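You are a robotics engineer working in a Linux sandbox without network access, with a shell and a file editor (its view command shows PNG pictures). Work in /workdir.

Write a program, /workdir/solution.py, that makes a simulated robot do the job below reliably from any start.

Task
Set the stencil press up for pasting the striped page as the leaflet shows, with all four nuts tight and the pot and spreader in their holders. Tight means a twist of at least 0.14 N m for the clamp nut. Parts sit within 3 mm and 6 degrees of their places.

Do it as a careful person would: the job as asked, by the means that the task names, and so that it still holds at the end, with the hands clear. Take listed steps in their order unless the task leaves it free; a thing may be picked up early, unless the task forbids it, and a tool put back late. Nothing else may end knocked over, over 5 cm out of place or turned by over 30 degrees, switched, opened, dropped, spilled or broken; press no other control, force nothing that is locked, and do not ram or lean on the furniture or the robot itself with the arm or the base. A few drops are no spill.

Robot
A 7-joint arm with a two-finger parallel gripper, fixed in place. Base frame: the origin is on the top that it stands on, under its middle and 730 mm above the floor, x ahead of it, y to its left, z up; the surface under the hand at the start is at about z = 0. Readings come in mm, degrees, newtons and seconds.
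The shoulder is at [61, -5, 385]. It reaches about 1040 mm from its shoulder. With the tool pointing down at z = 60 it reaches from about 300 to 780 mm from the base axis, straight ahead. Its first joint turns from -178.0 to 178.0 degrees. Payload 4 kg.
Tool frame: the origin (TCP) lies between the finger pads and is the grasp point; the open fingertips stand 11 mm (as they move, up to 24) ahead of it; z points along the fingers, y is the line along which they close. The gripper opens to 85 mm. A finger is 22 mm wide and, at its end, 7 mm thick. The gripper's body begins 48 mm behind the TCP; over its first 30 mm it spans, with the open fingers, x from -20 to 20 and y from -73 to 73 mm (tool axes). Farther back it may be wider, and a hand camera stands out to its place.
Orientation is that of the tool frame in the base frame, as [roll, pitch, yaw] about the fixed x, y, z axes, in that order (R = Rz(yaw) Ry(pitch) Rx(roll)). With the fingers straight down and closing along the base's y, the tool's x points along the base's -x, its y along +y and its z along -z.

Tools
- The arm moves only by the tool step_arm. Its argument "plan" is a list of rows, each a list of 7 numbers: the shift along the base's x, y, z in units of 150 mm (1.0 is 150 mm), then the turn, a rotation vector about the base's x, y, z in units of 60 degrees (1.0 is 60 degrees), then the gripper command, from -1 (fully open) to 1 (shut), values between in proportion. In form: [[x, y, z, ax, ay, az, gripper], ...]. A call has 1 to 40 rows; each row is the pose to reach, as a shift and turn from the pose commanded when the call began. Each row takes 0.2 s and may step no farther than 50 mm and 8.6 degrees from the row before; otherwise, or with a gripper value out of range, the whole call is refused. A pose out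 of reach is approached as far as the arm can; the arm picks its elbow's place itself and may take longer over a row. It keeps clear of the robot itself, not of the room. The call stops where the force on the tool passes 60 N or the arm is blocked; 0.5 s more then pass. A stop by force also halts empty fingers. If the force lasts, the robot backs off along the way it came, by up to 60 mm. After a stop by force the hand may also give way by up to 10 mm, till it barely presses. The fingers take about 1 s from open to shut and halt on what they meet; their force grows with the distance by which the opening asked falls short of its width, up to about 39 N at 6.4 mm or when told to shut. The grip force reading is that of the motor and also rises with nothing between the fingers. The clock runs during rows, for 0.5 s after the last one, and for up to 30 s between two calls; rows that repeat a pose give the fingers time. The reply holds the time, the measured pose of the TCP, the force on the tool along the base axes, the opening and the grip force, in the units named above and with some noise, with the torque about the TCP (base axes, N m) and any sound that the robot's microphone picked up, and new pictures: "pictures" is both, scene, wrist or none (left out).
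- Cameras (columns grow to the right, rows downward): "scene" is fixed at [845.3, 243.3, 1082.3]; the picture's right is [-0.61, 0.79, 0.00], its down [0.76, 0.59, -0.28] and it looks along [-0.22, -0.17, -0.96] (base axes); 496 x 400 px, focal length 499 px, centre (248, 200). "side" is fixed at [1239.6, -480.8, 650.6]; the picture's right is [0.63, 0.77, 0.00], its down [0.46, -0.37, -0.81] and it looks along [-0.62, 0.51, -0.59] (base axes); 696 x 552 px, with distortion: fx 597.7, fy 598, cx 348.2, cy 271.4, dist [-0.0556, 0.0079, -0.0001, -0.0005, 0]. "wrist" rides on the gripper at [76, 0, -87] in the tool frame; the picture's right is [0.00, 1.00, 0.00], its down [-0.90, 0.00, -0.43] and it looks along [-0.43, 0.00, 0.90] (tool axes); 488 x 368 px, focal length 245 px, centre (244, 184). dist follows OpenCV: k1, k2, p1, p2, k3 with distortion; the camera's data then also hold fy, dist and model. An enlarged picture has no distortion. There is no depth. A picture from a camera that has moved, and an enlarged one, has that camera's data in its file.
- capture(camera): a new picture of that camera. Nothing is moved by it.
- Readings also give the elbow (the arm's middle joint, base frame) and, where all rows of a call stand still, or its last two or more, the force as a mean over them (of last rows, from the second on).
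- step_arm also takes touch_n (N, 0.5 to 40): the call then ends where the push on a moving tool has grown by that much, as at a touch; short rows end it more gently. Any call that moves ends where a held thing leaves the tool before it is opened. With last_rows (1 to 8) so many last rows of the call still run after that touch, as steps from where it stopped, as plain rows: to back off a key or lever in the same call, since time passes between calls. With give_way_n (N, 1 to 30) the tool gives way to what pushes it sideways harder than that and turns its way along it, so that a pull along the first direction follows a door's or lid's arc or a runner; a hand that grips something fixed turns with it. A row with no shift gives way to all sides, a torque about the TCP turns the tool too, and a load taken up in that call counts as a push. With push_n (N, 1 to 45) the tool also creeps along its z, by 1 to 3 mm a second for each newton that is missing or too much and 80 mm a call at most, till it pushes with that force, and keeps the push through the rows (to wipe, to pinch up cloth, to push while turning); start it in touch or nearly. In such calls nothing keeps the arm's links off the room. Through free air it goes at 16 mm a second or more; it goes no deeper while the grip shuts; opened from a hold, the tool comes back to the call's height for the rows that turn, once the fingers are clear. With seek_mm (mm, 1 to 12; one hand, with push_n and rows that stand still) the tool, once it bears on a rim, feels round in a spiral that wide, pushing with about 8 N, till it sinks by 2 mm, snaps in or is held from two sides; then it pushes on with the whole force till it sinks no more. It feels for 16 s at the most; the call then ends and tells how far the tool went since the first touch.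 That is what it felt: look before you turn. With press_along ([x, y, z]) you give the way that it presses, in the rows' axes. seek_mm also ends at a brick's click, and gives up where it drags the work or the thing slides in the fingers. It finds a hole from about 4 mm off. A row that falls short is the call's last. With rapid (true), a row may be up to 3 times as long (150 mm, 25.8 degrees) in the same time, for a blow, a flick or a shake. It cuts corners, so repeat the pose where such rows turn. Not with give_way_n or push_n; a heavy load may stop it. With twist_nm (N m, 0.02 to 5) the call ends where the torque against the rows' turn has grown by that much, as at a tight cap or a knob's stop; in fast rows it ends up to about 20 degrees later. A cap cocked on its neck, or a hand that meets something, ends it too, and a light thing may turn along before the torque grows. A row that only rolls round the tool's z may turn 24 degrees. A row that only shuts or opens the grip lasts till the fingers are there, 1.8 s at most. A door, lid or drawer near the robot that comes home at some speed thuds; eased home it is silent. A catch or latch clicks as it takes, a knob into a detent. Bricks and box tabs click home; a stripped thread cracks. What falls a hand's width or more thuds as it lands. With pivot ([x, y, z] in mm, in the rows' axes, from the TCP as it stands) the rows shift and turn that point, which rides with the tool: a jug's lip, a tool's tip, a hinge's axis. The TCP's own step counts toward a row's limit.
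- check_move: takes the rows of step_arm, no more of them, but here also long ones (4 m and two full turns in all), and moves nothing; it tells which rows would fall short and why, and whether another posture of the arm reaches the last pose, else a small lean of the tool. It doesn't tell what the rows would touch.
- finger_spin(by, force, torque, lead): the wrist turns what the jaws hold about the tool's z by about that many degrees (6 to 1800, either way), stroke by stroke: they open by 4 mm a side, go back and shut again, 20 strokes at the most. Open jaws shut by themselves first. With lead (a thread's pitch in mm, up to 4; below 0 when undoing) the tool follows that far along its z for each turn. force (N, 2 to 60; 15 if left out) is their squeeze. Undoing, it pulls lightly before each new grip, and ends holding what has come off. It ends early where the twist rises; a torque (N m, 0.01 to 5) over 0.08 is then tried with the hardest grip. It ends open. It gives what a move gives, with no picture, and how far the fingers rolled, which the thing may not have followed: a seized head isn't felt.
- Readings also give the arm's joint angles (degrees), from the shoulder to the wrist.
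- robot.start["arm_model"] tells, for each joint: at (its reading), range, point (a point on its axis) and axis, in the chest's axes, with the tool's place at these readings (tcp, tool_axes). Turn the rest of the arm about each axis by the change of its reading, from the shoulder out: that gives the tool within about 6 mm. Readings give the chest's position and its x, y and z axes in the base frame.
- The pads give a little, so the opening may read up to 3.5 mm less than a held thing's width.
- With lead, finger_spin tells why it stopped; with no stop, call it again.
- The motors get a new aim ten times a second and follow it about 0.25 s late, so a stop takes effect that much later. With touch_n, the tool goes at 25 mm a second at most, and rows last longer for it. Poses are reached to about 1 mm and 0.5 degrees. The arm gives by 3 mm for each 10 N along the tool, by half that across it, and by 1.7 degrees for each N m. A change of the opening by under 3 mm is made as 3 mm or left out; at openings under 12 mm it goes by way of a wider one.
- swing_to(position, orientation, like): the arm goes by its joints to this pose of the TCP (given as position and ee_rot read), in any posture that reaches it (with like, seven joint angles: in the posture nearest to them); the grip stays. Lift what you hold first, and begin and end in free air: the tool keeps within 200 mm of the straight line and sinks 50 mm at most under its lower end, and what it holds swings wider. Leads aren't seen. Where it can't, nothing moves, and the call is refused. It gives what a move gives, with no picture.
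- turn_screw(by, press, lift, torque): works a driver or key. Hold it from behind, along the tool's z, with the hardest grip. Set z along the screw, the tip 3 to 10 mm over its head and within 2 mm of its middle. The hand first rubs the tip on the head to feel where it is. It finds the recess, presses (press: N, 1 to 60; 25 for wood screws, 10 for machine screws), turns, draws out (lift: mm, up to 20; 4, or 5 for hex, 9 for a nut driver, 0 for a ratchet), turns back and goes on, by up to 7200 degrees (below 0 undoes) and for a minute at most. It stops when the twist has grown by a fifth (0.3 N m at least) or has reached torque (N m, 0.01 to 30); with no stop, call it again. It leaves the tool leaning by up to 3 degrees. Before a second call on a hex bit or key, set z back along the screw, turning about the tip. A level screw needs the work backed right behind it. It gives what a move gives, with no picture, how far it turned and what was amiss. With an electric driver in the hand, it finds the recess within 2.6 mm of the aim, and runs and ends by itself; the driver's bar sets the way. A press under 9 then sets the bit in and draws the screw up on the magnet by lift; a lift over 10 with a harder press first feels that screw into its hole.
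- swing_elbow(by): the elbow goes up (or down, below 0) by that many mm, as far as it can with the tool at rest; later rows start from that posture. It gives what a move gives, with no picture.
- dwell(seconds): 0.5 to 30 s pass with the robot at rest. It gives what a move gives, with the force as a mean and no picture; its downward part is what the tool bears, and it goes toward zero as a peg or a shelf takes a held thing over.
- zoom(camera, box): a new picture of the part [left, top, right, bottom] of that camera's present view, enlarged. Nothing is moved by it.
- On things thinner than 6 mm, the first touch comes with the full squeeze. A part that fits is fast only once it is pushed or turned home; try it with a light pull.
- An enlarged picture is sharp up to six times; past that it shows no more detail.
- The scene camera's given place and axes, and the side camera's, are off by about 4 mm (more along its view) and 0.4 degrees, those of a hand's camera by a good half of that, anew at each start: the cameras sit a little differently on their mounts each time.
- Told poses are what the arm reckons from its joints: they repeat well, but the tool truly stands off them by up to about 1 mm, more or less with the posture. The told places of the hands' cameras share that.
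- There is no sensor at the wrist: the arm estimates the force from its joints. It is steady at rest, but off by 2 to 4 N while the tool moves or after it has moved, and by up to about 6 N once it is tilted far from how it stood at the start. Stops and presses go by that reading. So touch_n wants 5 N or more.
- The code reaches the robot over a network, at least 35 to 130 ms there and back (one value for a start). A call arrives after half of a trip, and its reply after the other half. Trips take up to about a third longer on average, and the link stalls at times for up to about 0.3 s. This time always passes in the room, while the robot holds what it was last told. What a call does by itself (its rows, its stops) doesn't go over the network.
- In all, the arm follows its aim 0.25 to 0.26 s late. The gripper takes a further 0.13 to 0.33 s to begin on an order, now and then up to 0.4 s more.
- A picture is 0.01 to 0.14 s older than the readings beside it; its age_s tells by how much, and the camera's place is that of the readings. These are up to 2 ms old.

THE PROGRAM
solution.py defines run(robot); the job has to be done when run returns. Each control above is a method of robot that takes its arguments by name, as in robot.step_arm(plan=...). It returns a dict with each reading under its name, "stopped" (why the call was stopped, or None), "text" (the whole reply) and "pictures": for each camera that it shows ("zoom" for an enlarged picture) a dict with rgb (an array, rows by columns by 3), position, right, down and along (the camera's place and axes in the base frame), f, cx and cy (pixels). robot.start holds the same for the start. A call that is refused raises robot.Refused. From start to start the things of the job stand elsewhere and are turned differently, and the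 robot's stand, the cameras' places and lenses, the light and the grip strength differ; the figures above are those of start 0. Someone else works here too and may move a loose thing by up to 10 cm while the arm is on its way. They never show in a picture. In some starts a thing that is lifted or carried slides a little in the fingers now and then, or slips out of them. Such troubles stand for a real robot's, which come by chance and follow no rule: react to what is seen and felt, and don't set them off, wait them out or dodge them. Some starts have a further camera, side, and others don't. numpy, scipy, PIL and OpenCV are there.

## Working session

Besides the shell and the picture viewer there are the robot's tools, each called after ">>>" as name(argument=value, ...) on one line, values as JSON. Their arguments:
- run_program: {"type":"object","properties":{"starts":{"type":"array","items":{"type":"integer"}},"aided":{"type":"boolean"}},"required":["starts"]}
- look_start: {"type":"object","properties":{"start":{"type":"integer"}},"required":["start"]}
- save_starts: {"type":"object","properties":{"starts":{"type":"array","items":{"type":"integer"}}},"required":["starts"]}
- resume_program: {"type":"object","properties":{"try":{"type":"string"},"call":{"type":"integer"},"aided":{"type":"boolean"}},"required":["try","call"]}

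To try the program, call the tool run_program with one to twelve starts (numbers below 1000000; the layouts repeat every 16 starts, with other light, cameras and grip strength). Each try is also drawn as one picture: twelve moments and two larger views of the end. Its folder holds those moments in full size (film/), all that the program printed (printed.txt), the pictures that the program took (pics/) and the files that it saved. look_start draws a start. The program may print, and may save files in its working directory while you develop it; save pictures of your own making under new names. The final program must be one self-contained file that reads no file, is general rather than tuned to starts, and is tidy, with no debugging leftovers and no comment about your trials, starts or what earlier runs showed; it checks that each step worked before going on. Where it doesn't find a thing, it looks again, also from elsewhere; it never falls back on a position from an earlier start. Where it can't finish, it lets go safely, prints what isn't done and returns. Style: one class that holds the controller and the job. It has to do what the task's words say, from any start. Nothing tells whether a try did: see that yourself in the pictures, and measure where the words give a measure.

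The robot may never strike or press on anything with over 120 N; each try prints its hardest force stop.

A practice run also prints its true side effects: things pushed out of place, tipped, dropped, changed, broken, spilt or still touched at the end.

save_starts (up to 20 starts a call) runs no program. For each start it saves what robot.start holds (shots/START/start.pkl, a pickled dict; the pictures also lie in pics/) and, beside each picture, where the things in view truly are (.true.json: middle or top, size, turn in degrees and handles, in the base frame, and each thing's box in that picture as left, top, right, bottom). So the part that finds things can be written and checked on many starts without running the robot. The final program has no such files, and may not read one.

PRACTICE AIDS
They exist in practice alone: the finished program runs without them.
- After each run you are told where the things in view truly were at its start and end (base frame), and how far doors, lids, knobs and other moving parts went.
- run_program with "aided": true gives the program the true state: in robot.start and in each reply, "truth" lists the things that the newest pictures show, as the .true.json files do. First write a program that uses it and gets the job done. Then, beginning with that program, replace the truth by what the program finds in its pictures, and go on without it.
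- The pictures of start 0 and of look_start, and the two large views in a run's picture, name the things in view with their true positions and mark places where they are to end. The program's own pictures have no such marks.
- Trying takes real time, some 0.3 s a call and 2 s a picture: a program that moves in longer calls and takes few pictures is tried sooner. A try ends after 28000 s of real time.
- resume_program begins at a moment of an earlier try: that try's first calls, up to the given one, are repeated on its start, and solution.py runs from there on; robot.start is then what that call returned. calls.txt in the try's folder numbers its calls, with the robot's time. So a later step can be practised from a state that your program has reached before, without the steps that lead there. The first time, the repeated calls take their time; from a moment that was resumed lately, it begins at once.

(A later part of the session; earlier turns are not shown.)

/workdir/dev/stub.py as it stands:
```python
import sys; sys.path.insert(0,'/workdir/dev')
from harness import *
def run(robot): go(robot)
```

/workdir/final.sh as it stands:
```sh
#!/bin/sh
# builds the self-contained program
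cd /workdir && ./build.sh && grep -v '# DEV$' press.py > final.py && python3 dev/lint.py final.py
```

```bash
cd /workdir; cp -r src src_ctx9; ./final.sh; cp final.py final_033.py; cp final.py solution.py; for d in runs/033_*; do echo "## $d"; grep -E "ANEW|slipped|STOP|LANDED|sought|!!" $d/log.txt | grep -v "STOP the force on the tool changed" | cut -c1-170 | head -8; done
```

```text
triple blanks 0 lines 1944 prints 3
## runs/033_start112
  STOP stopped in row 6: the force on the tool changed  [0.3, -1.6, 2.6] [-35.19  77.53  49.06] z[ 0.    0.01 -1.  ] yaw -179.7
  STOP stopped in row 11: the force on the tool changed [1.7, -0.7, 1.8] [-72.67  78.85  46.86] z[-0.04 -0.01 -1.  ] yaw -165.1
  STOP stopped in row 11: the force on the tool changed [1.8, -1.6, 2.1] [ 7.16 78.41 46.85] z[-0.04 -0.01 -1.  ] yaw -164.9
## runs/033_start113
  STOP stopped in row 11: the force on the tool changed [2.5, 3.4, 0.8] [-91.63  92.17  43.25] z[ 0.63 -0.63 -0.45] yaw -45.4
  STOP stopped in row 11: the force on the tool changed [0.4, -1.0, -0.3] [ 7.85 78.16 47.95] z[-0.04 -0.02 -1.  ] yaw -150.1
  STOP stopped in row 16: the force on the tool changed [-1.2, 0.6, -1.8] [-111.3   -18.2    61.35] z[ 0. -0. -1.] yaw -89.7
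  STOP stopped in row 16: the force on the tool changed [0.4, 0.7, -2.5] [-111.65  -17.28   61.05] z[ 0. -0. -1.] yaw -89.7
  STOP stopped in row 7: the force on the tool changed  [-1.4, -0.2, -0.9] [-107.72  -59.28   71.45] z[-0.5  -0.14 -0.85] yaw -164.8
  STOP stopped in row 13: the force on the tool changed [-1.3, 0.6, -1.8] [97.13 39.41 48.55] z[-0.  0. -1.] yaw -134.8
## runs/033_start114
  ANEW t 73.9
  STOP stopped in row 11: the force on the tool changed [-1.9, 0.5, 5.1] [-78.49  79.38  48.75] z[-0.09  0.09 -0.99] yaw -45.1
  STOP stopped in row 11: the force on the tool changed [-1.1, -0.7, 3.4] [ 5.73 78.19 47.16] z[ 0.04 -0.02 -1.  ] yaw -30.1
  STOP stopped in row 22: the force on the tool changed [-2.5, -2.4, 4.1] [-111.35  -25.63   55.66] z[ 0.    0.35 -0.94] yaw -90.3
  STOP stopped in row 22: the force on the tool changed [0.1, -0.1, 2.3] [ 40.89 -16.76  58.66] z[ 0.   -0.01 -1.  ] yaw -90.0
  STOP stopped in row 13: the force on the tool changed [-0.1, -0.8, 3.4] [96.67 40.03 47.76] z[ 0.01  0.01 -1.  ] yaw -119.9
## runs/033_start115
  STOP stopped in row 6: the force on the tool changed  [2.4, 0.7, 1.6] [-76.62  78.66  54.57] z[ 0.03 -0.03 -1.  ] yaw -29.9
  STOP stopped in row 2: it sank and bears again, or is held from two sides; the commanded pose is now the measured one [0.2, 0.6, 1.2] [-77.02  77.36  46.47] z[ 0.03 -0.
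  sought t=116.5 F [0.2, 0.6, 1.2] T [-0.08, 0.02, -0.05] op 13.6 gf 39.3 stopped in row 2: it sank and bears agai off [ 0.87 -0.37  0.95]
  STOP stopped in row 7: the force on the tool changed  [0.5, 0.9, 1.2] [-111.5   -63.85   70.5 ] z[ 0.01  0.18 -0.98] yaw -90.0
  STOP stopped in row 13: the force on the tool changed [-0.1, 1.5, 1.4] [88.89 44.61 48.38] z[ 0.44 -0.25 -0.86] yaw -30.2
## runs/033_start116
  STOP stopped in row 9: the force on the tool changed  [1.1, 0.2, 1.2] [ 7.47 78.13 52.51] z[-0.04 -0.03 -1.  ] yaw -149.9
  STOP stopped in row 2: it sank and bears again, or is held from two sides; the commanded pose is now the measured one [0.2, 2.3, 1.2] [ 6.34 78.41 47.91] z[-0.03 -0.02 
  sought t=160.4 F [0.2, 2.3, 1.2] T [-0.5, 0.05, 0.22] op 13.7 gf 44.3 stopped in row 2: it sank and bears agai off [ 0.51 -1.09  0.8 ]
  STOP stopped in row 5: the held thing left the tool; the commanded pose is now the measured one [-0.2, 0.3, -0.4] [-321.85  134.92   82.8 ] z[ 0.  0. -1.] yaw -175.5
The nut slipped out of the fingers.
  ANEW t 761.4
  STOP stopped in row 7: the force on the tool changed  [-1.5, 1.2, 2.2] [40.85 23.75 69.31] z[ 0. -0. -1.] yaw -150.3
  STOP stopped in row 7: the force on the tool changed  [-0.8, 1.9, 2.4] [-112.6   -60.53   72.  ] z[-0.29 -0.08 -0.95] yaw -165.1
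## runs/033_start117
  STOP stopped in row 11: the force on the tool changed [-0.6, 0.5, 1.6] [-75.95  77.19  48.63] z[-0.24  0.4  -0.88] yaw -60.1
  STOP stopped in row 11: the force on the tool changed [0.7, 0.0, 0.4] [ 7.27 77.82 47.03] z[ 0.03 -0.01 -1.  ] yaw -30.1
  ANEW t 249.6
  STOP stopped in row 22: the force on the tool changed [1.0, -1.7, 1.0] [-110.75  -20.82   53.61] z[-0.01  0.17 -0.99] yaw -89.8
  STOP stopped in row 7: the force on the tool changed  [0.2, -0.9, 1.4] [-111.1    20.12   69.12] z[ 0.    0.01 -1.  ] yaw -90.2
  STOP stopped in row 13: the force on the tool changed [0.8, -0.9, -0.5] [95.31 41.26 49.73] z[ 0.22 -0.23 -0.95] yaw -44.7
## runs/033_start118
  STOP stopped in row 8: the force on the tool changed  [1.3, -1.1, -0.5] [-187.5     7.47   34.66] z[-0.35  0.36 -0.86] yaw -45.1
  STOP stopped in row 25: the force on the tool changed [-1.2, -1.5, 1.0] [ 96.69 -71.16  65.7 ] z[-0.    0.77 -0.64] yaw -90.3
## runs/033_start119
  LANDED [-71.2   4.2   8.2 132.6 -37.6  44.8 106.8] want [-79.   4.   0. 132. -37.  44. 106.] [-0.13  0.09 -0.57] [-0.02  0.09 -0.1 ]
  STOP stopped in row 6: the force on the tool changed  [-0.3, 0.3, 1.9] [-34.89  78.45  48.71] z[-0.  0. -1.] yaw 0.1
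  STOP stopped in row 11: the force on the tool changed [-1.9, -2.2, 0.8] [-75.55  77.49  47.72] z[-0.11  0.06 -0.99] yaw -29.9
  STOP stopped in row 11: the force on the tool changed [-1.2, -1.8, 2.0] [ 9.79 83.73 47.81] z[ 0.05  0.12 -0.99] yaw -120.2
  STOP stopped in row 6: the force on the tool changed  [-0.9, -0.6, 1.5] [-112.03  -63.68   71.57] z[ 0.05  0.17 -0.98] yaw -104.9
## runs/033_start120
  STOP stopped in row 6: the force on the tool changed  [-1.7, -0.3, 2.9] [-35.38  77.57  48.49] z[-0. -0. -1.] yaw 179.8
  STOP stopped in row 11: the force on the tool changed [0.0, -0.2, 4.1] [-76.89  77.97  46.99] z[-0.04 -0.01 -1.  ] yaw -165.1
  STOP stopped in row 11: the force on the tool changed [-1.0, 1.4, 1.8] [ 4.92 76.25 47.78] z[ 0.11  0.07 -0.99] yaw -150.0
  STOP stopped in row 15: the force on the tool changed [-2.1, 0.1, 1.8] [ 40.03 -18.11  61.6 ] z[ 0.   -0.02 -1.  ] yaw -90.4
  STOP stopped in row 22: the force on the tool changed [-0.1, 2.0, 3.4] [ 40.95 -17.2   52.1 ] z[-0. -0. -1.] yaw -90.4
  STOP stopped in row 7: the force on the tool changed  [-1.2, -0.6, 3.5] [ 38.15 -59.97  71.81] z[-0.32 -0.   -0.95] yaw -179.9
  STOP stopped in row 7: the force on the tool changed  [1.3, -0.1, 3.3] [39.44 23.54 72.09] z[-0.34  0.   -0.94] yaw -179.8
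  STOP stopped in row 13: the force on the tool changed [-2.7, -0.2, 1.4] [94.75 39.03 47.99] z[ 0.16  0.09 -0.98] yaw -149.8
## runs/033_start121
  STOP stopped in row 9: the force on the tool changed  [1.0, -1.2, -2.1] [-35.06  78.59  59.1 ] z[-0.02 -0.   -1.  ] yaw -0.2
The page slipped out of the fingers.
  ANEW t 98.7
  ANEW t 117.0
  STOP stopped in row 11: the force on the tool changed [-0.7, -0.2, 0.7] [ 7.08 78.31 46.61] z[ 0.03 -0.02 -1.  ] yaw -30.2
  STOP stopped in row 24: the force on the tool changed [0.0, -0.9, -1.2] [-34.97 -74.72  53.21] z[ 0.    0.02 -1.  ] yaw -0.2
  STOP stopped in row 17: the force on the tool changed [0.8, 1.0, -0.9] [ 41.4  -26.87  63.11] z[ 0.01  0.32 -0.95] yaw -90.4
  STOP stopped in row 22: the force on the tool changed [1.6, 1.0, 0.3] [ 42.18 -28.22  55.61] z[ 0.    0.36 -0.93] yaw -90.4
## runs/033_start122
  STOP stopped in row 11: the force on the tool changed [0.0, -0.5, 1.1] [ 6.36 78.2  47.24] z[ 0.04 -0.03 -1.  ] yaw -29.8
  ANEW t 175.6
  STOP stopped in row 22: the force on the tool changed [1.4, -0.2, 1.2] [ 41.32 -18.69  52.64] z[ 0.01 -0.   -1.  ] yaw -90.0
## runs/033_start123
  STOP stopped in row 11: the force on the tool changed [-0.1, 0.2, 2.0] [-78.91  78.04  46.33] z[ 0.04 -0.02 -1.  ] yaw -15.0
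  STOP stopped in row 11: the force on the tool changed [-0.2, 1.0, -0.1] [ 4.7  78.12 46.67] z[ 0.04 -0.   -1.  ] yaw -15.1
  STOP stopped in row 24: the force on the tool changed [0.0, -0.9, 2.3] [-34.58 -74.55  54.01] z[ 0.02  0.   -1.  ] yaw 0.5
  STOP stopped in row 22: the force on the tool changed [0.1, 0.2, 1.1] [-110.77  -22.26   53.46] z[-0.    0.17 -0.99] yaw -89.4
  STOP stopped in row 6: the force on the tool changed  [-0.3, 1.1, -0.5] [ 41.77 -27.22  77.43] z[-0.01  0.5  -0.86] yaw -89.5
  STOP stopped in row 7: the force on the tool changed  [2.2, -1.0, 2.3] [-110.29  -41.85   61.07] z[-0.  -0.8 -0.6] yaw -89.7
  STOP stopped in row 5: the force on the tool changed  [0.8, -1.1, -1.6] [92.16 39.45 59.63] z[ 0.39  0.1  -0.91] yaw 15.3
  STOP stopped in row 4: the force on the tool changed  [0.4, -0.2, -0.1] [96.05 40.18 61.73] z[ 0.39  0.1  -0.92] yaw 15.3
```

```bash
cd /workdir; for d in runs/033_*; do echo -n "$d: "; grep -E "spun" $d/log.txt | awk '{printf "%s/%s%s ", $2, $3, ($0 ~ /the twist at the wrist rose/ ? "*" : "")}'; echo; done | cut -c1-330; grep -h "gauge" runs/033_*/log.txt | awk '{print $NF}' | sort -n | head -8
```

```text
runs/033_start112: 930.0/0.2 900.0/0.2 333.0/0.2* 2.0/0.2* 890.0/0.2 900.0/0.2 373.0/0.2* 0.0/0.2* 910.0/0.2 900.0/0.2 335.0/0.2* 1.0/0.2* 850.0/0.2 730.0/0.2 593.0/0.2* 0.0/0.2* 
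runs/033_start113: 960.0/0.2 900.0/0.2 310.0/0.2* 2.0/0.2* 920.0/0.2 720.0/0.2 516.0/0.2* 2.0/0.2* 980.0/0.2 900.0/0.2 310.0/0.2* 2.0/0.2* 880.0/0.2 900.0/0.2 373.0/0.2* 1.0/0.2* 
runs/033_start114: 950.0/0.2 900.0/0.2 310.0/0.2* 1.0/0.2* 910.0/0.2 900.0/0.2 373.0/0.2* 1.0/0.2* 890.0/0.2 900.0/0.2 414.0/0.2* 0.0/0.2* 920.0/0.2 900.0/0.2 336.0/0.2* 2.0/0.2* 
runs/033_start115: 910.0/0.2 900.0/0.2 335.0/0.2* 1.0/0.2* 840.0/0.2 910.0/0.2 413.0/0.2* 1.0/0.2* 900.0/0.2 900.0/0.2 373.0/0.2* 1.0/0.2* 890.0/0.2 900.0/0.2 335.0/0.2* 2.0/0.2* 
runs/033_start116: 900.0/0.2 900.0/0.2 333.0/0.2* 1.0/0.2* 890.0/0.2 900.0/0.2 373.0/0.2* 1.0/0.2* 920.0/0.2 900.0/0.2 335.0/0.2* 1.0/0.2* 880.0/0.2 900.0/0.2 373.0/0.2* 1.0/0.2* 
runs/033_start117: 930.0/0.2 900.0/0.2 336.0/0.2* 2.0/0.2* 860.0/0.2 900.0/0.2 413.0/0.2* 1.0/0.2* 900.0/0.2 900.0/0.2 361.0/0.2* 2.0/0.2* 860.0/0.2 900.0/0.2 413.0/0.2* 2.0/0.2* 
runs/033_start118: 960.0/0.2 890.0/0.2 310.0/0.2* 1.0/0.2* 880.0/0.2 900.0/0.2 373.0/0.2* 10.0/0.2* 880.0/0.2 900.0/0.2 374.0/0.2* 1.0/0.2* 890.0/0.2 900.0/0.2 373.0/0.2* 1.0/0.2* 
runs/033_start119: 960.0/0.2 900.0/0.2 310.0/0.2* 1.0/0.2* 890.0/0.2 900.0/0.2 373.0/0.2* 2.0/0.2* 900.0/0.2 900.0/0.2 373.0/0.2* 1.0/0.2* 900.0/0.2 730.0/0.2 553.0/0.2* 1.0/0.2* 
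runs/033_start120: 980.0/0.2 900.0/0.2 293.0/0.2* 2.0/0.2* 870.0/0.2 900.0/0.2 373.0/0.2* 2.0/0.2* 890.0/0.2 720.0/0.2 550.0/0.2* 2.0/0.2* 950.0/0.2 890.0/0.2 322.0/0.2* 10.0/0.2* 
runs/033_start121: 910.0/0.2 900.0/0.2 336.0/0.2* 2.0/0.2* 860.0/0.2 900.0/0.2 413.0/0.2* 1.0/0.2* 910.0/0.2 900.0/0.2 372.0/0.2* 1.0/0.2* 960.0/0.2 900.0/0.2 336.0/0.2* 1.0/0.2* 
runs/033_start122: 910.0/0.2 900.0/0.2 373.0/0.2* 1.0/0.2* 880.0/0.2 900.0/0.2 373.0/0.2* 2.0/0.2* 940.0/0.2 900.0/0.2 336.0/0.2* 2.0/0.2* 860.0/0.2 900.0/0.2 413.0/0.2* 2.0/0.2* 
runs/033_start123: 940.0/0.2 900.0/0.2 336.0/0.2* 2.0/0.2* 880.0/0.2 900.0/0.2 428.0/0.2* 1.0/0.2* 900.0/0.2 900.0/0.2 374.0/0.2* 1.0/0.2* 900.0/0.2 900.0/0.2 363.0/0.2* 1.0/0.2* 
0.22775134374094752
0.23048810106022302
0.2310272140202605
0.23240733219563844
0.23283535841773823
0.23508565856558797
0.23772125114302087
0.241674684929431
```

```bash
cd /workdir; cp dev/stub.py solution.py
```

```text
(no output)
```

>>> run_program(starts=[124,125,126,127,1001,1003,1010,1018,1026,1046,1068,1085])

```text
start 124: the program ran to its end; ended at 1419 s after 514 calls; force stops 0; side effects: none; picture: runs/034_start124/film.png
truly, at the start (base frame, mm): mounted striped page middle [395.0, -204.0, 15.0], turned 45.0 degrees; framed leaf stencil middle [647.0, 258.0, 16.0], turned 45.0 degrees; red register pin middle [578.0, 166.0, 19.0], turned 91.0 degrees; clamp bar middle [301.0, -110.0, 14.0], turned 135.0 degrees; red register pin middle [356.0, 74.0, 11.0], turned -132.0 degrees; clamp bar middle [225.0, -64.0, 14.0], turned 66.0 degrees; sealed paste pot middle [780.0, 18.0, 27.0], turned -61.0 degrees; pink paste spreader middle [708.0, 172.0, 21.0], turned 135.0 degrees; clamp nut middle [357.0, -367.0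, 14.0], turned -3.0 degrees; clamp nut middle [220.0, -176.0, 14.0], turned 12.0 degrees; clamp nut middle [201.0, -265.0, 6.0], turned -4.0 degrees; clamp nut middle [159.0, -116.0, 6.0], turned 23.0 degrees; press leaflet middle [364.0, 258.0, 133.0], turned 45.0 degrees; pink project board middle [520.0, 4.0, 10.0], turned 45.0 degrees; stencil press middle [534.0, -11.0, 28.0], turned 45.0 degrees
truly, at the end (base frame, mm): mounted striped page middle [509.0, -35.0, 26.0], turned 45.0 degrees; framed leaf stencil middle [522.0, -49.0, 29.0], turned 45.0 degrees; red register pin middle [483.0, 49.0, 23.0], turned 76.0 degrees; clamp bar middle [468.0, -103.0, 31.0], turned 45.0 degrees; red register pin middle [424.0, -10.0, 23.0], turned -104.0 degrees; clamp bar middle [575.0, 6.0, 31.0], turned 44.0 degrees; sealed paste pot middle [574.0, 85.0, 33.0], turned 26.0 degrees; pink paste spreader middle [641.0, 19.0, 63.0], turned 45.0 degrees; clamp nut middle [546.0, 35.0, 43.0], turned 8.0 degrees; clamp nut middle [438.0, -72.0, 43.0], turned 21.0 degrees; clamp nut middle [497.0, -132.0, 43.0], turned 21.0 degrees; clamp nut middle [605.0, -25.0, 43.0], turned 10.0 degrees; stencil press middle [534.0, -11.0, 28.0], turned 45.0 degrees; pink project board middle [520.0, 4.0, 10.0], turned 45.0 degrees; press leaflet middle [364.0, 258.0, 133.0], turned 45.0 degrees
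END t 1418.8 {'ANEW': 0, 'slipped': 0, 'leant': 0, 'REFUSED': 0, 'LANDED': 0, 'SWING STOP': 0, 'NOT ARR': 0, 'fell short': 0, 'MOVED': 0, 'gripped': 13, 'sought': 0, 'Stopped': 0, 'Not done': 0} real 2351 views 142 done 12

start 125: the program ran to its end; ended at 1360 s after 490 calls; force stops 0; side effects: none; picture: runs/034_start125/film.png
truly, at the start (base frame, mm): mounted striped page middle [699.0, -99.0, 15.0], turned 135.0 degrees; framed leaf stencil middle [237.0, 152.0, 16.0], turned 135.0 degrees; red register pin middle [503.0, -148.0, 19.0], turned 92.0 degrees; clamp bar middle [605.0, -194.0, 14.0], turned -135.0 degrees; red register pin middle [345.0, -62.0, 11.0], turned 22.0 degrees; clamp bar middle [625.0, -348.0, 11.0], turned -143.0 degrees; sealed paste pot middle [363.0, 286.0, 30.0], turned -109.0 degrees; pink paste spreader middle [323.0, 213.0, 21.0], turned -135.0 degrees; clamp nut middle [685.0, -328.0, 14.0], turned 136.0 degrees; clamp nut middle [643.0, -283.0, 14.0], turned 21.0 degrees; clamp nut middle [473.0, -182.0, 14.0], turned -58.0 degrees; clamp nut middle [595.0, -237.0, 14.0], turned 137.0 degrees; press leaflet middle [293.0, -245.0, 133.0], turned 134.0 degrees
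truly, at the end (base frame, mm): mounted striped page middle [530.0, 13.0, 26.0], turned 135.0 degrees; framed leaf stencil middle [543.0, 28.0, 29.0], turned 135.0 degrees; red register pin middle [504.0, -71.0, 23.0], turned 105.0 degrees; clamp bar middle [596.0, -27.0, 31.0], turned -45.0 degrees; red register pin middle [445.0, -12.0, 23.0], turned 23.0 degrees; clamp bar middle [490.0, 80.0, 31.0], turned -45.0 degrees; sealed paste pot middle [409.0, 79.0, 33.0], turned -133.0 degrees; pink paste spreader middle [476.0, 146.0, 63.0], turned -44.0 degrees; clamp nut middle [626.0, 3.0, 43.0], turned 133.0 degrees; clamp nut middle [459.0, 51.0, 43.0], turned 20.0 degrees; clamp nut middle [567.0, -57.0, 43.0], turned -57.0 degrees; clamp nut middle [519.0, 110.0, 43.0], turned 146.0 degrees; stencil press middle [505.0, 39.0, 28.0], turned 135.0 degrees; pink project board middle [491.0, 25.0, 10.0], turned 135.0 degrees; press leaflet middle [293.0, -245.0, 133.0], turned 134.0 degrees
END t 1360.4 {'ANEW': 0, 'slipped': 0, 'leant': 0, 'REFUSED': 0, 'LANDED': 0, 'SWING STOP': 0, 'NOT ARR': 0, 'fell short': 0, 'MOVED': 0, 'gripped': 12, 'sought': 2, 'Stopped': 0, 'Not done': 0} real 2424 views 150 done 12

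start 126: the program ran to its end; ended at 1350 s after 471 calls; force stops 0; side effects: none; picture: runs/034_start126/film.png
truly, at the start (base frame, mm): mounted striped page middle [735.0, -135.0, 15.0], turned 135.0 degrees; framed leaf stencil middle [272.0, 117.0, 16.0], turned 135.0 degrees; red register pin middle [621.0, -268.0, 19.0], turned -166.0 degrees; clamp bar middle [640.0, -230.0, 14.0], turned -135.0 degrees; red register pin middle [346.0, 28.0, 19.0], turned 39.0 degrees; clamp bar middle [695.0, -363.0, 14.0], turned -146.0 degrees; sealed paste pot middle [503.0, 231.0, 30.0], turned 48.0 degrees; pink paste spreader middle [358.0, 178.0, 21.0], turned -135.0 degrees; clamp nut middle [796.0, -196.0, 14.0], turned 138.0 degrees; clamp nut middle [561.0, -230.0, 14.0], turned 23.0 degrees; clamp nut middle [777.0, -323.0, 14.0], turned -108.0 degrees; clamp nut middle [743.0, -255.0, 14.0], turned 101.0 degrees; stencil press middle [541.0, 4.0, 28.0], turned 135.0 degrees; pink project board middle [527.0, -10.0, 10.0], turned 135.0 degrees; press leaflet middle [343.0, -243.0, 133.0], turned 132.0 degrees
truly, at the end (base frame, mm): mounted striped page middle [565.0, -22.0, 26.0], turned 135.0 degrees; framed leaf stencil middle [579.0, -9.0, 29.0], turned 135.0 degrees; red register pin middle [480.0, -47.0, 23.0], turned -165.0 degrees; clamp bar middle [633.0, -62.0, 31.0], turned -45.0 degrees; red register pin middle [540.0, -106.0, 23.0], turned 21.0 degrees; clamp bar middle [525.0, 45.0, 31.0], turned -45.0 degrees; sealed paste pot middle [443.0, 43.0, 33.0], turned 48.0 degrees; pink paste spreader middle [511.0, 112.0, 63.0], turned -45.0 degrees; clamp nut middle [495.0, 16.0, 43.0], turned 84.0 degrees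; clamp nut middle [602.0, -91.0, 43.0], turned 28.0 degrees; clamp nut middle [662.0, -32.0, 43.0], turned -109.0 degrees; clamp nut middle [554.0, 75.0, 43.0], turned 69.0 degrees; stencil press middle [541.0, 4.0, 28.0], turned 135.0 degrees; pink project board middle [527.0, -10.0, 10.0], turned 135.0 degrees; press leaflet middle [343.0, -243.0, 133.0], turned 132.0 degrees
END t 1349.9 {'ANEW': 1, 'slipped': 0, 'leant': 0, 'REFUSED': 0, 'LANDED': 2, 'SWING STOP': 0, 'NOT ARR': 0, 'fell short': 0, 'MOVED': 0, 'gripped': 12, 'sought': 0, 'Stopped': 0, 'Not done': 0} real 2448 views 140 done 12

start 127: the simulator could not run this start; take another

start 1001: the program ran to its end; ended at 351 s after 212 calls; force stops 0; side effects: none; picture: runs/034_start1001/film.png
truly, at the start (base frame, mm): mounted striped page middle [395.0, -204.0, 15.0], turned 45.0 degrees; framed leaf stencil middle [647.0, 258.0, 16.0], turned 45.0 degrees; red register pin middle [323.0, 32.0, 19.0], turned 121.0 degrees; clamp bar middle [176.0, -206.0, 14.0], turned -54.0 degrees; red register pin middle [699.0, 80.0, 19.0], turned 123.0 degrees; clamp bar middle [211.0, -63.0, 11.0], turned -34.0 degrees; sealed paste pot middle [753.0, 33.0, 30.0], turned 125.0 degrees; pink paste spreader middle [708.0, 172.0, 21.0], turned 135.0 degrees; clamp nut middle [339.0, -281.0, 14.0], turned -176.0 degrees; clamp nut middle [285.0, -231.0, 14.0], turned -137.0 degrees; clamp nut middle [238.0, -293.0, 8.0], turned -112.0 degrees; clamp nut middle [297.0, -322.0, 14.0], turned -154.0 degrees; stencil press middle [534.0, -11.0, 28.0], turned 45.0 degrees; pink project board middle [520.0, 4.0, 10.0], turned 45.0 degrees; press leaflet middle [360.0,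 279.0, 133.0], turned 38.0 degrees
truly, at the end (base frame, mm): mounted striped page middle [508.0, -35.0, 26.0], turned 45.0 degrees; framed leaf stencil middle [522.0, -48.0, 30.0], turned 45.0 degrees; red register pin middle [424.0, -10.0, 23.0], turned 179.0 degrees; clamp bar middle [469.0, -102.0, 31.0], turned 45.0 degrees; red register pin middle [484.0, 49.0, 23.0], turned 148.0 degrees; clamp bar middle [211.0, -63.0, 11.0], turned -34.0 degrees; sealed paste pot middle [753.0, 33.0, 30.0], turned 125.0 degrees; pink paste spreader middle [708.0, 172.0, 21.0], turned 135.0 degrees; clamp nut middle [339.0, -281.0, 14.0], turned -176.0 degrees; clamp nut middle [285.0, -231.0, 14.0], turned -137.0 degrees; clamp nut middle [238.0, -293.0, 8.0], turned -112.0 degrees; clamp nut middle [297.0, -322.0, 14.0], turned -154.0 degrees; stencil press middle [534.0, -11.0, 28.0], turned 45.0 degrees; pink project board middle [520.0, 4.0, 10.0], turned 45.0 degrees; press leaflet middle [360.0, 279.0, 133.0], turned 38.0 degrees
END t 350.6 {'ANEW': 1, 'slipped': 0, 'leant': 0, 'REFUSED': 0, 'LANDED': 0, 'SWING STOP': 0, 'NOT ARR': 17, 'fell short': 0, 'MOVED': 0, 'gripped': 5, 'sought': 1, 'Stopped': 1, 'Not done': 1} real 463 views 71 done 5

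start 1003: the program ran to its end; ended at 1456 s after 518 calls; force stops 0; side effects: none; picture: runs/034_start1003/film.png
truly, at the start (base frame, mm): mounted striped page middle [424.0, 135.0, 15.0], turned 90.0 degrees; framed leaf stencil middle [275.0, 640.0, 16.0], turned 90.0 degrees; red register pin middle [253.0, 441.0, 19.0], turned 137.0 degrees; clamp bar middle [290.0, 135.0, 14.0], turned 180.0 degrees; red register pin middle [359.0, 529.0, 19.0], turned -133.0 degrees; clamp bar middle [228.0, 57.0, 14.0], turned 163.0 degrees; sealed paste pot middle [515.0, 661.0, 30.0], turned -165.0 degrees; pink paste spreader middle [379.0, 622.0, 21.0], turned 180.0 degrees; clamp nut middle [288.0, -44.0, 10.0], turned -1.0 degrees; clamp nut middle [436.0, -7.0, 14.0], turned -120.0 degrees; clamp nut middle [212.0, 211.0, 14.0], turned 114.0 degrees; clamp nut middle [540.0, 96.0, 6.0], turned 2.0 degrees
truly, at the end (base frame, mm): mounted striped page middle [385.0, 334.0, 26.0], turned 90.0 degrees; framed leaf stencil middle [403.0, 334.0, 29.0], turned 90.0 degrees; red register pin middle [308.0, 293.0, 23.0], turned 135.0 degrees; clamp bar middle [404.0, 258.0, 31.0], turned 90.0 degrees; red register pin middle [307.0, 377.0, 23.0], turned -135.0 degrees; clamp bar middle [403.0, 410.0, 31.0], turned 89.0 degrees; sealed paste pot middle [346.0, 467.0, 33.0], turned -121.0 degrees; pink paste spreader middle [440.0, 467.0, 63.0], turned 90.0 degrees; clamp nut middle [445.0, 259.0, 43.0], turned 145.0 degrees; clamp nut middle [361.0, 411.0, 43.0], turned -102.0 degrees; clamp nut middle [361.0, 259.0, 43.0], turned 104.0 degrees; clamp nut middle [445.0, 411.0, 43.0], turned 11.0 degrees; stencil press middle [385.0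, 370.0, 28.0], turned 90.0 degrees; pink project board middle [365.0, 370.0, 10.0], turned 90.0 degrees; press leaflet middle [45.0, 449.0, 133.0], turned 81.0 degrees
END t 1456.1 {'ANEW': 0, 'slipped': 0, 'leant': 0, 'REFUSED': 0, 'LANDED': 0, 'SWING STOP': 0, 'NOT ARR': 0, 'fell short': 0, 'MOVED': 0, 'gripped': 13, 'sought': 0, 'Stopped': 0, 'Not done': 0} real 2511 views 150 done 12

start 1010: the program ran to its end; ended at 1350 s after 457 calls; force stops 0; side effects: none; picture: runs/034_start1010/film.png
truly, at the start (base frame, mm): mounted striped page middle [395.0, -204.0, 15.0], turned 45.0 degrees; framed leaf stencil middle [647.0, 258.0, 16.0], turned 45.0 degrees; red register pin middle [515.0, 203.0, 19.0], turned -110.0 degrees; clamp bar middle [191.0, -246.0, 10.0], turned 45.0 degrees; red register pin middle [442.0, 79.0, 19.0], turned 137.0 degrees; clamp bar middle [262.0, -71.0, 14.0], turned 135.0 degrees; sealed paste pot middle [745.0, 76.0, 30.0], turned -21.0 degrees; pink paste spreader middle [708.0, 172.0, 21.0], turned 135.0 degrees; clamp nut middle [303.0, -99.0, 14.0], turned -113.0 degrees; clamp nut middle [306.0, -325.0, 14.0], turned 86.0 degrees; clamp nut middle [317.0, 16.0, 14.0], turned 151.0 degrees; clamp nut middle [198.0, -168.0, 14.0], turned -22.0 degrees; press leaflet middle [288.0, 229.0, 133.0], turned 40.0 degrees; pink project board middle [520.0, 4.0, 10.0], turned 45.0 degrees; stencil press middle [534.0, -11.0, 28.0], turned 45.0 degrees
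truly, at the end (base frame, mm): mounted striped page middle [509.0, -35.0, 26.0], turned 45.0 degrees; framed leaf stencil middle [521.0, -48.0, 29.0], turned 45.0 degrees; red register pin middle [484.0, 49.0, 23.0], turned -104.0 degrees; clamp bar middle [575.0, 6.0, 31.0], turned 45.0 degrees; red register pin middle [424.0, -10.0, 23.0], turned 169.0 degrees; clamp bar middle [468.0, -103.0, 31.0], turned 45.0 degrees; sealed paste pot middle [574.0, 86.0, 33.0], turned 12.0 degrees; pink paste spreader middle [641.0, 18.0, 63.0], turned 45.0 degrees; clamp nut middle [605.0, -25.0, 43.0], turned -110.0 degrees; clamp nut middle [546.0, 35.0, 43.0], turned 82.0 degrees; clamp nut middle [438.0, -73.0, 43.0], turned 149.0 degrees; clamp nut middle [498.0, -132.0, 43.0], turned -24.0 degrees; stencil press middle [534.0, -11.0, 28.0], turned 45.0 degrees; pink project board middle [520.0, 4.0, 10.0], turned 45.0 degrees; press leaflet middle [288.0, 229.0, 133.0], turned 40.0 degrees
END t 1349.6 {'ANEW': 0, 'slipped': 0, 'leant': 0, 'REFUSED': 0, 'LANDED': 0, 'SWING STOP': 0, 'NOT ARR': 0, 'fell short': 0, 'MOVED': 0, 'gripped': 13, 'sought': 0, 'Stopped': 0, 'Not done': 0} real 2348 views 120 done 12

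start 1018: the program ran to its end; ended at 1597 s after 626 calls; force stops 0; side effects: none; picture: runs/034_start1018/film.png
truly, at the start (base frame, mm): mounted striped page middle [524.0, 135.0, 15.0], turned 90.0 degrees; framed leaf stencil middle [375.0, 640.0, 16.0], turned 90.0 degrees; red register pin middle [300.0, 248.0, 11.0], turned -141.0 degrees; clamp bar middle [353.0, -22.0, 14.0], turned -93.0 degrees; red register pin middle [354.0, 525.0, 19.0], turned -176.0 degrees; clamp bar middle [299.0, 97.0, 13.0], turned -96.0 degrees; sealed paste pot middle [574.0, 709.0, 30.0], turned 58.0 degrees; pink paste spreader middle [479.0, 622.0, 21.0], turned 180.0 degrees; clamp nut middle [486.0, -39.0, 9.0], turned 150.0 degrees; clamp nut middle [560.0, -44.0, 6.0], turned -145.0 degrees; clamp nut middle [425.0, 29.0, 14.0], turned 10.0 degrees; clamp nut middle [615.0, 33.0, 14.0], turned -33.0 degrees; press leaflet middle [142.0, 420.0, 133.0], turned 82.0 degrees; pink project board middle [465.0, 370.0, 10.0], turned 90.0 degrees; stencil press middle [485.0, 370.0, 28.0], turned 90.0 degrees
truly, at the end (base frame, mm): mounted striped page middle [484.0, 335.0, 26.0], turned 90.0 degrees; framed leaf stencil middle [503.0, 335.0, 29.0], turned 90.0 degrees; red register pin middle [407.0, 292.0, 23.0], turned -125.0 degrees; clamp bar middle [502.0, 411.0, 31.0], turned -90.0 degrees; red register pin middle [407.0, 377.0, 23.0], turned -163.0 degrees; clamp bar middle [503.0, 258.0, 31.0], turned 89.0 degrees; sealed paste pot middle [445.0, 467.0, 33.0], turned 84.0 degrees; pink paste spreader middle [540.0, 467.0, 63.0], turned 90.0 degrees; clamp nut middle [461.0, 411.0, 43.0], turned 114.0 degrees; clamp nut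 middle [545.0, 259.0, 43.0], turned -111.0 degrees; clamp nut middle [461.0, 259.0, 43.0], turned 6.0 degrees; clamp nut middle [545.0, 411.0, 43.0], turned -33.0 degrees; stencil press middle [485.0, 370.0, 28.0], turned 90.0 degrees; pink project board middle [465.0, 370.0, 10.0], turned 90.0 degrees; press leaflet middle [142.0, 420.0, 133.0], turned 82.0 degrees
END t 1597.0 {'ANEW': 2, 'slipped': 0, 'leant': 0, 'REFUSED': 0, 'LANDED': 0, 'SWING STOP': 0, 'NOT ARR': 0, 'fell short': 2, 'MOVED': 0, 'gripped': 16, 'sought': 1, 'Stopped': 0, 'Not done': 0} real 2561 views 180 done 12

start 1026: the program ran to its end; ended at 1470 s after 545 calls; force stops 0; side effects: none; picture: runs/034_start1026/film.png
truly, at the start (base frame, mm): mounted striped page middle [395.0, -204.0, 15.0], turned 45.0 degrees; framed leaf stencil middle [647.0, 258.0, 16.0], turned 45.0 degrees; red register pin middle [515.0, 203.0, 19.0], turned -110.0 degrees; clamp bar middle [191.0, -246.0, 10.0], turned 45.0 degrees; red register pin middle [442.0, 79.0, 19.0], turned 137.0 degrees; clamp bar middle [262.0, -71.0, 14.0], turned 135.0 degrees; sealed paste pot middle [745.0, 76.0, 30.0], turned -21.0 degrees; pink paste spreader middle [708.0, 172.0, 21.0], turned 135.0 degrees; clamp nut middle [303.0, -99.0, 14.0], turned -113.0 degrees; clamp nut middle [306.0, -325.0, 14.0], turned 86.0 degrees; clamp nut middle [317.0, 16.0, 14.0], turned 151.0 degrees; clamp nut middle [198.0, -168.0, 14.0], turned -22.0 degrees; stencil press middle [534.0, -11.0, 28.0], turned 45.0 degrees; pink project board middle [520.0, 4.0, 10.0], turned 45.0 degrees
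truly, at the end (base frame, mm): mounted striped page middle [509.0, -34.0, 26.0], turned 45.0 degrees; framed leaf stencil middle [523.0, -48.0, 29.0], turned 45.0 degrees; red register pin middle [483.0, 49.0, 23.0], turned -104.0 degrees; clamp bar middle [576.0, 6.0, 31.0], turned 45.0 degrees; red register pin middle [424.0, -10.0, 23.0], turned 166.0 degrees; clamp bar middle [469.0, -102.0, 31.0], turned -134.0 degrees; sealed paste pot middle [574.0, 86.0, 33.0], turned -20.0 degrees; pink paste spreader middle [642.0, 19.0, 63.0], turned 45.0 degrees; clamp nut middle [605.0, -24.0, 43.0], turned -113.0 degrees; clamp nut middle [546.0, 35.0, 43.0], turned 82.0 degrees; clamp nut middle [439.0, -72.0, 43.0], turned 148.0 degrees; clamp nut middle [498.0, -132.0, 43.0], turned -26.0 degrees; stencil press middle [534.0, -11.0, 28.0], turned 45.0 degrees; pink project board middle [520.0, 4.0, 10.0], turned 45.0 degrees; press leaflet middle [288.0, 229.0, 133.0], turned 40.0 degrees
END t 1470.5 {'ANEW': 1, 'slipped': 0, 'leant': 0, 'REFUSED': 0, 'LANDED': 0, 'SWING STOP': 0, 'NOT ARR': 0, 'fell short': 0, 'MOVED': 0, 'gripped': 15, 'sought': 0, 'Stopped': 0, 'Not done': 0} real 2430 views 156 done 12

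start 1046: the program ran to its end; ended at 1481 s after 512 calls; force stops 0; side effects: none; picture: runs/034_start1046/film.png
truly, at the start (base frame, mm): mounted striped page middle [664.0, -135.0, 15.0], turned 135.0 degrees; framed leaf stencil middle [201.0, 117.0, 16.0], turned 135.0 degrees; red register pin middle [356.0, -189.0, 11.0], turned -113.0 degrees; clamp bar middle [569.0, -230.0, 14.0], turned -135.0 degrees; red register pin middle [465.0, -215.0, 19.0], turned -143.0 degrees; clamp bar middle [724.0, -246.0, 14.0], turned -27.0 degrees; sealed paste pot middle [366.0, 276.0, 30.0], turned 164.0 degrees; pink paste spreader middle [288.0, 178.0, 21.0], turned -135.0 degrees; clamp nut middle [603.0, -358.0, 14.0], turned 94.0 degrees; clamp nut middle [860.0, -179.0, 8.0], turned 15.0 degrees; clamp nut middle [702.0, -351.0, 6.0], turned 169.0 degrees; clamp nut middle [589.0, -312.0, 14.0], turned 123.0 degrees; stencil press middle [470.0, 4.0, 28.0], turned 135.0 degrees; pink project board middle [456.0, -10.0, 10.0], turned 135.0 degrees; press leaflet middle [283.0, -265.0, 133.0], turned 137.0 degrees
truly, at the end (base frame, mm): mounted striped page middle [495.0, -21.0, 26.0], turned 135.0 degrees; framed leaf stencil middle [508.0, -8.0, 29.0], turned 136.0 degrees; red register pin middle [410.0, -46.0, 23.0], turned 96.0 degrees; clamp bar middle [562.0, -62.0, 31.0], turned -45.0 degrees; red register pin middle [470.0, -105.0, 23.0], turned -127.0 degrees; clamp bar middle [454.0, 45.0, 31.0], turned -45.0 degrees; sealed paste pot middle [372.0, 45.0, 33.0], turned 159.0 degrees; pink paste spreader middle [440.0, 111.0, 63.0], turned -45.0 degrees; clamp nut middle [483.0, 76.0, 43.0], turned 108.0 degrees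; clamp nut middle [424.0, 16.0, 43.0], turned -51.0 degrees; clamp nut middle [591.0, -32.0, 43.0], turned 167.0 degrees; clamp nut middle [532.0, -91.0, 43.0], turned 115.0 degrees; stencil press middle [470.0, 4.0, 28.0], turned 135.0 degrees; pink project board middle [456.0, -10.0, 10.0], turned 135.0 degrees; press leaflet middle [283.0, -265.0, 133.0], turned 137.0 degrees
END t 1480.8 {'ANEW': 2, 'slipped': 2, 'leant': 0, 'REFUSED': 0, 'LANDED': 0, 'SWING STOP': 0, 'NOT ARR': 0, 'fell short': 0, 'MOVED': 0, 'gripped': 15, 'sought': 0, 'Stopped': 0, 'Not done': 0} real 2524 views 143 done 12

start 1068: the program ran to its end; ended at 1425 s after 496 calls; force stops 0; side effects: none; picture: runs/034_start1068/film.png
truly, at the start (base frame, mm): mounted striped page middle [395.0, -204.0, 15.0], turned 45.0 degrees; framed leaf stencil middle [647.0, 258.0, 16.0], turned 45.0 degrees; red register pin middle [578.0, 166.0, 19.0], turned 91.0 degrees; clamp bar middle [301.0, -110.0, 14.0], turned 135.0 degrees; red register pin middle [356.0, 74.0, 11.0], turned -132.0 degrees; clamp bar middle [225.0, -64.0, 14.0], turned 66.0 degrees; sealed paste pot middle [780.0, 18.0, 27.0], turned -61.0 degrees; pink paste spreader middle [708.0, 172.0, 21.0], turned 135.0 degrees; clamp nut middle [357.0, -367.0, 14.0], turned -3.0 degrees; clamp nut middle [220.0, -176.0, 14.0], turned 12.0 degrees; clamp nut middle [201.0, -265.0, 6.0], turned -4.0 degrees; clamp nut middle [159.0, -116.0, 6.0], turned 23.0 degrees; stencil press middle [534.0, -11.0, 28.0], turned 45.0 degrees; pink project board middle [520.0, 4.0, 10.0], turned 45.0 degrees
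truly, at the end (base frame, mm): mounted striped page middle [509.0, -35.0, 26.0], turned 45.0 degrees; framed leaf stencil middle [522.0, -49.0, 29.0], turned 45.0 degrees; red register pin middle [484.0, 49.0, 23.0], turned 89.0 degrees; clamp bar middle [468.0, -103.0, 31.0], turned 45.0 degrees; red register pin middle [425.0, -10.0, 23.0], turned -106.0 degrees; clamp bar middle [575.0, 5.0, 31.0], turned 46.0 degrees; sealed paste pot middle [575.0, 86.0, 33.0], turned 26.0 degrees; pink paste spreader middle [641.0, 19.0, 63.0], turned 45.0 degrees; clamp nut middle [546.0, 35.0, 43.0], turned -5.0 degrees; clamp nut middle [439.0, -72.0, 43.0], turned 28.0 degrees; clamp nut middle [498.0, -132.0, 43.0], turned 9.0 degrees; clamp nut middle [605.0, -24.0, 43.0], turned 9.0 degrees; stencil press middle [534.0, -11.0, 28.0], turned 45.0 degrees; pink project board middle [520.0, 4.0, 10.0], turned 45.0 degrees; press leaflet middle [364.0, 258.0, 133.0], turned 45.0 degrees
END t 1424.5 {'ANEW': 0, 'slipped': 0, 'leant': 0, 'REFUSED': 0, 'LANDED': 0, 'SWING STOP': 0, 'NOT ARR': 0, 'fell short': 0, 'MOVED': 0, 'gripped': 13, 'sought': 0, 'Stopped': 0, 'Not done': 0} real 2432 views 132 done 12

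start 1085: the simulator could not run this start; take another
```

```bash
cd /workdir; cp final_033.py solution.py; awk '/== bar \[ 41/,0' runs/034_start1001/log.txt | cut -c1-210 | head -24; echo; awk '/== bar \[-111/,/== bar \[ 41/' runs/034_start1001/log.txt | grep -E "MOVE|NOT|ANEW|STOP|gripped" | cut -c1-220
```

```text
== bar [ 41. -18.] t=282.1
  checkpoint call 197
MOVE bar t=282.1 cost 17.6 stage False  from tilt 40 post [  35.   66.  140.   25.    6. -145.] to tilt 40 post [ 23.  59. 114.  37.  -9. -65.] grip [-6.25 -0.   26.7 ]
  [70] bar 0.90 [-265.09  192.54   11.13] z[-0.    0.24  0.97] yaw 100.9
MOVE bar t=299.2 cost 18.7 stage False  from tilt 44 post [ 33.  69. 138.  26.  10.  12.] to tilt 40 post [-11.  77.  50. -32.  82. -47.] grip [23.15 -0.    8.95]
  NOT ARRIVED [  35.3   55.2   -1.2  141.4 -121.   -29.7  -23.1] want [ 34.  57.   0. 140.  52.  32. -39.] [-267.54  200.18   93.57] z[-0.63 -0.3  -0.72] yaw -1.4
MOVE bar t=305.1 cost 22.7 stage False  from tilt 44 post [ 33.  69. 138.  26.  10.  12.] to tilt 40 post [-11.  77.  50. -32.  82. -47.] grip [23.15 -0.    8.95]
  NOT ARRIVED [  35.3   55.2   -1.2  141.4 -121.   -29.7  -23.1] want [ 34.  57.   0. 140.  52.  32. -39.] [-267.54  200.18   93.57] z[-0.63 -0.3  -0.72] yaw -1.4
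MOVE bar t=305.1 cost 26.7 stage False  from tilt 44 post [ 33.  69. 138.  26.  10.  12.] to tilt 40 post [-11.  77.  50. -32.  82. -47.] grip [23.15 -0.    8.95]
  NOT ARRIVED [  35.3   55.2   -1.2  141.4 -121.   -29.7  -23.1] want [ 34.  57.   0. 140.  52.  32. -39.] [-267.54  200.18   93.57] z[-0.63 -0.3  -0.72] yaw -1.4
MOVE bar t=305.1 cost 30.7 stage False  from tilt 44 post [ 33.  69. 138.  26.  10.  12.] to tilt 40 post [-11.  77.  50. -32.  82. -47.] grip [23.15 -0.    8.95]
  NOT ARRIVED [  35.3   55.2   -1.2  141.4 -121.   -29.7  -23.1] want [ 34.  57.   0. 140.  52.  32. -39.] [-267.54  200.18   93.57] z[-0.63 -0.3  -0.72] yaw -1.4
MOVE bar t=305.1 cost 34.7 stage False  from tilt 44 post [ 33.  69. 138.  26.  10.  12.] to tilt 40 post [-11.  77.  50. -32.  82. -47.] grip [23.15 -0.    8.95]
  NOT ARRIVED [  35.3   55.2   -1.2  141.4 -121.   -29.7  -23.1] want [ 34.  57.   0. 140.  52.  32. -39.] [-267.54  200.18   93.57] z[-0.63 -0.3  -0.72] yaw -1.4
MOVE bar t=305.1 cost 38.7 stage False  from tilt 44 post [ 33.  69. 138.  26.  10.  12.] to tilt 40 post [-11.  77.  50. -32.  82. -47.] grip [23.15 -0.    8.95]
  NOT ARRIVED [  35.3   55.2   -1.2  141.4 -121.   -29.7  -23.1] want [ 34.  57.   0. 140.  52.  32. -39.] [-267.54  200.18   93.57] z[-0.63 -0.3  -0.72] yaw -1.4
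MOVE bar t=305.1 cost 42.7 stage False  from tilt 44 post [ 33.  69. 138.  26.  10.  12.] to tilt 40 post [-11.  77.  50. -32.  82. -47.] grip [23.15 -0.    8.95]
  NOT ARRIVED [  35.3   55.2   -1.2  141.4 -121.   -29.7  -23.1] want [ 34.  57.   0. 140.  52.  32. -39.] [-267.54  200.18   93.57] z[-0.63 -0.3  -0.72] yaw -1.4
MOVE bar t=305.1 cost 46.7 stage False  from tilt 44 post [ 33.  69. 138.  26.  10.  12.] to tilt 40 post [-11.  77.  50. -32.  82. -47.] grip [23.15 -0.    8.95]
  NOT ARRIVED [  35.3   55.2   -1.2  141.4 -121.   -29.7  -23.1] want [ 34.  57.   0. 140.  52.  32. -39.] [-267.54  200.18   93.57] z[-0.63 -0.3  -0.72] yaw -1.4
MOVE bar t=305.1 cost 50.7 stage False  from tilt 44 post [ 33.  69. 138.  26.  10.  12.] to tilt 40 post [-11.  77.  50. -32.  82. -47.] grip [23.15 -0.    8.95]
  NOT ARRIVED [  35.3   55.2   -1.2  141.4 -121.   -29.7  -23.1] want [ 34.  57.   0. 140.  52.  32. -39.] [-267.54  200.18   93.57] z[-0.63 -0.3  -0.72] yaw -1.4
MOVE bar t=305.1 cost 54.7 stage False  from tilt 44 post [ 33.  69. 138.  26.  10.  12.] to tilt 40 post [-11.  77.  50. -32.  82. -47.] grip [23.15 -0.    8.95]
  NOT ARRIVED [  35.3   55.2   -1.2  141.4 -121.   -29.7  -23.1] want [ 34.  57.   0. 140.  52.  32. -39.] [-267.54  200.18   93.57] z[-0.63 -0.3  -0.72] yaw -1.4

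MOVE bar t=220.4 cost 18.1 stage False  from tilt 45 post [ 33.  69. 137.  26.  10.  11.] to tilt 40 post [-23.  69.  72. -19.  75. -28.] grip [23.15 -0.    8.95]
MOVE bar t=235.5 cost 19.6 stage False  from tilt 40 post [  35.   66.  140.   25.    6. -145.] to tilt 40 post [ 10.  61. 138.  35. -40. -61.] grip [-6.25 -0.   26.7 ]
  NOT ARRIVED [ 33.4  51.4  -5.1 137.3  43.6  40.5 -32.8] want [  37.   55.    0.  141. -123.  -29.  -22.] [-245.94  204.04   87.38] z[-0.55 -0.33 -0.77] yaw -149.4
MOVE bar t=244.1 cost 5.5 stage False  from tilt 20 post [-85.  53. 138. -17.  -1. -57.] to tilt 20 post [-20.  58.  90.  -9.  50. -27.] grip [-0.   -0.   25.02]
MOVE bar t=254.8 cost 5.1 stage False  from tilt 20 post [-85.  53. 138. -17.  -1. -57.] to tilt 20 post [-20.  58.  90.  -9.  50. -27.] grip [-0.   -0.   25.02]
  gripped t=261.6 F [-0.7, 0.2, 1.8] T [-0.07, -0.06, -0.03] op 19.9 gf 36.1 
```

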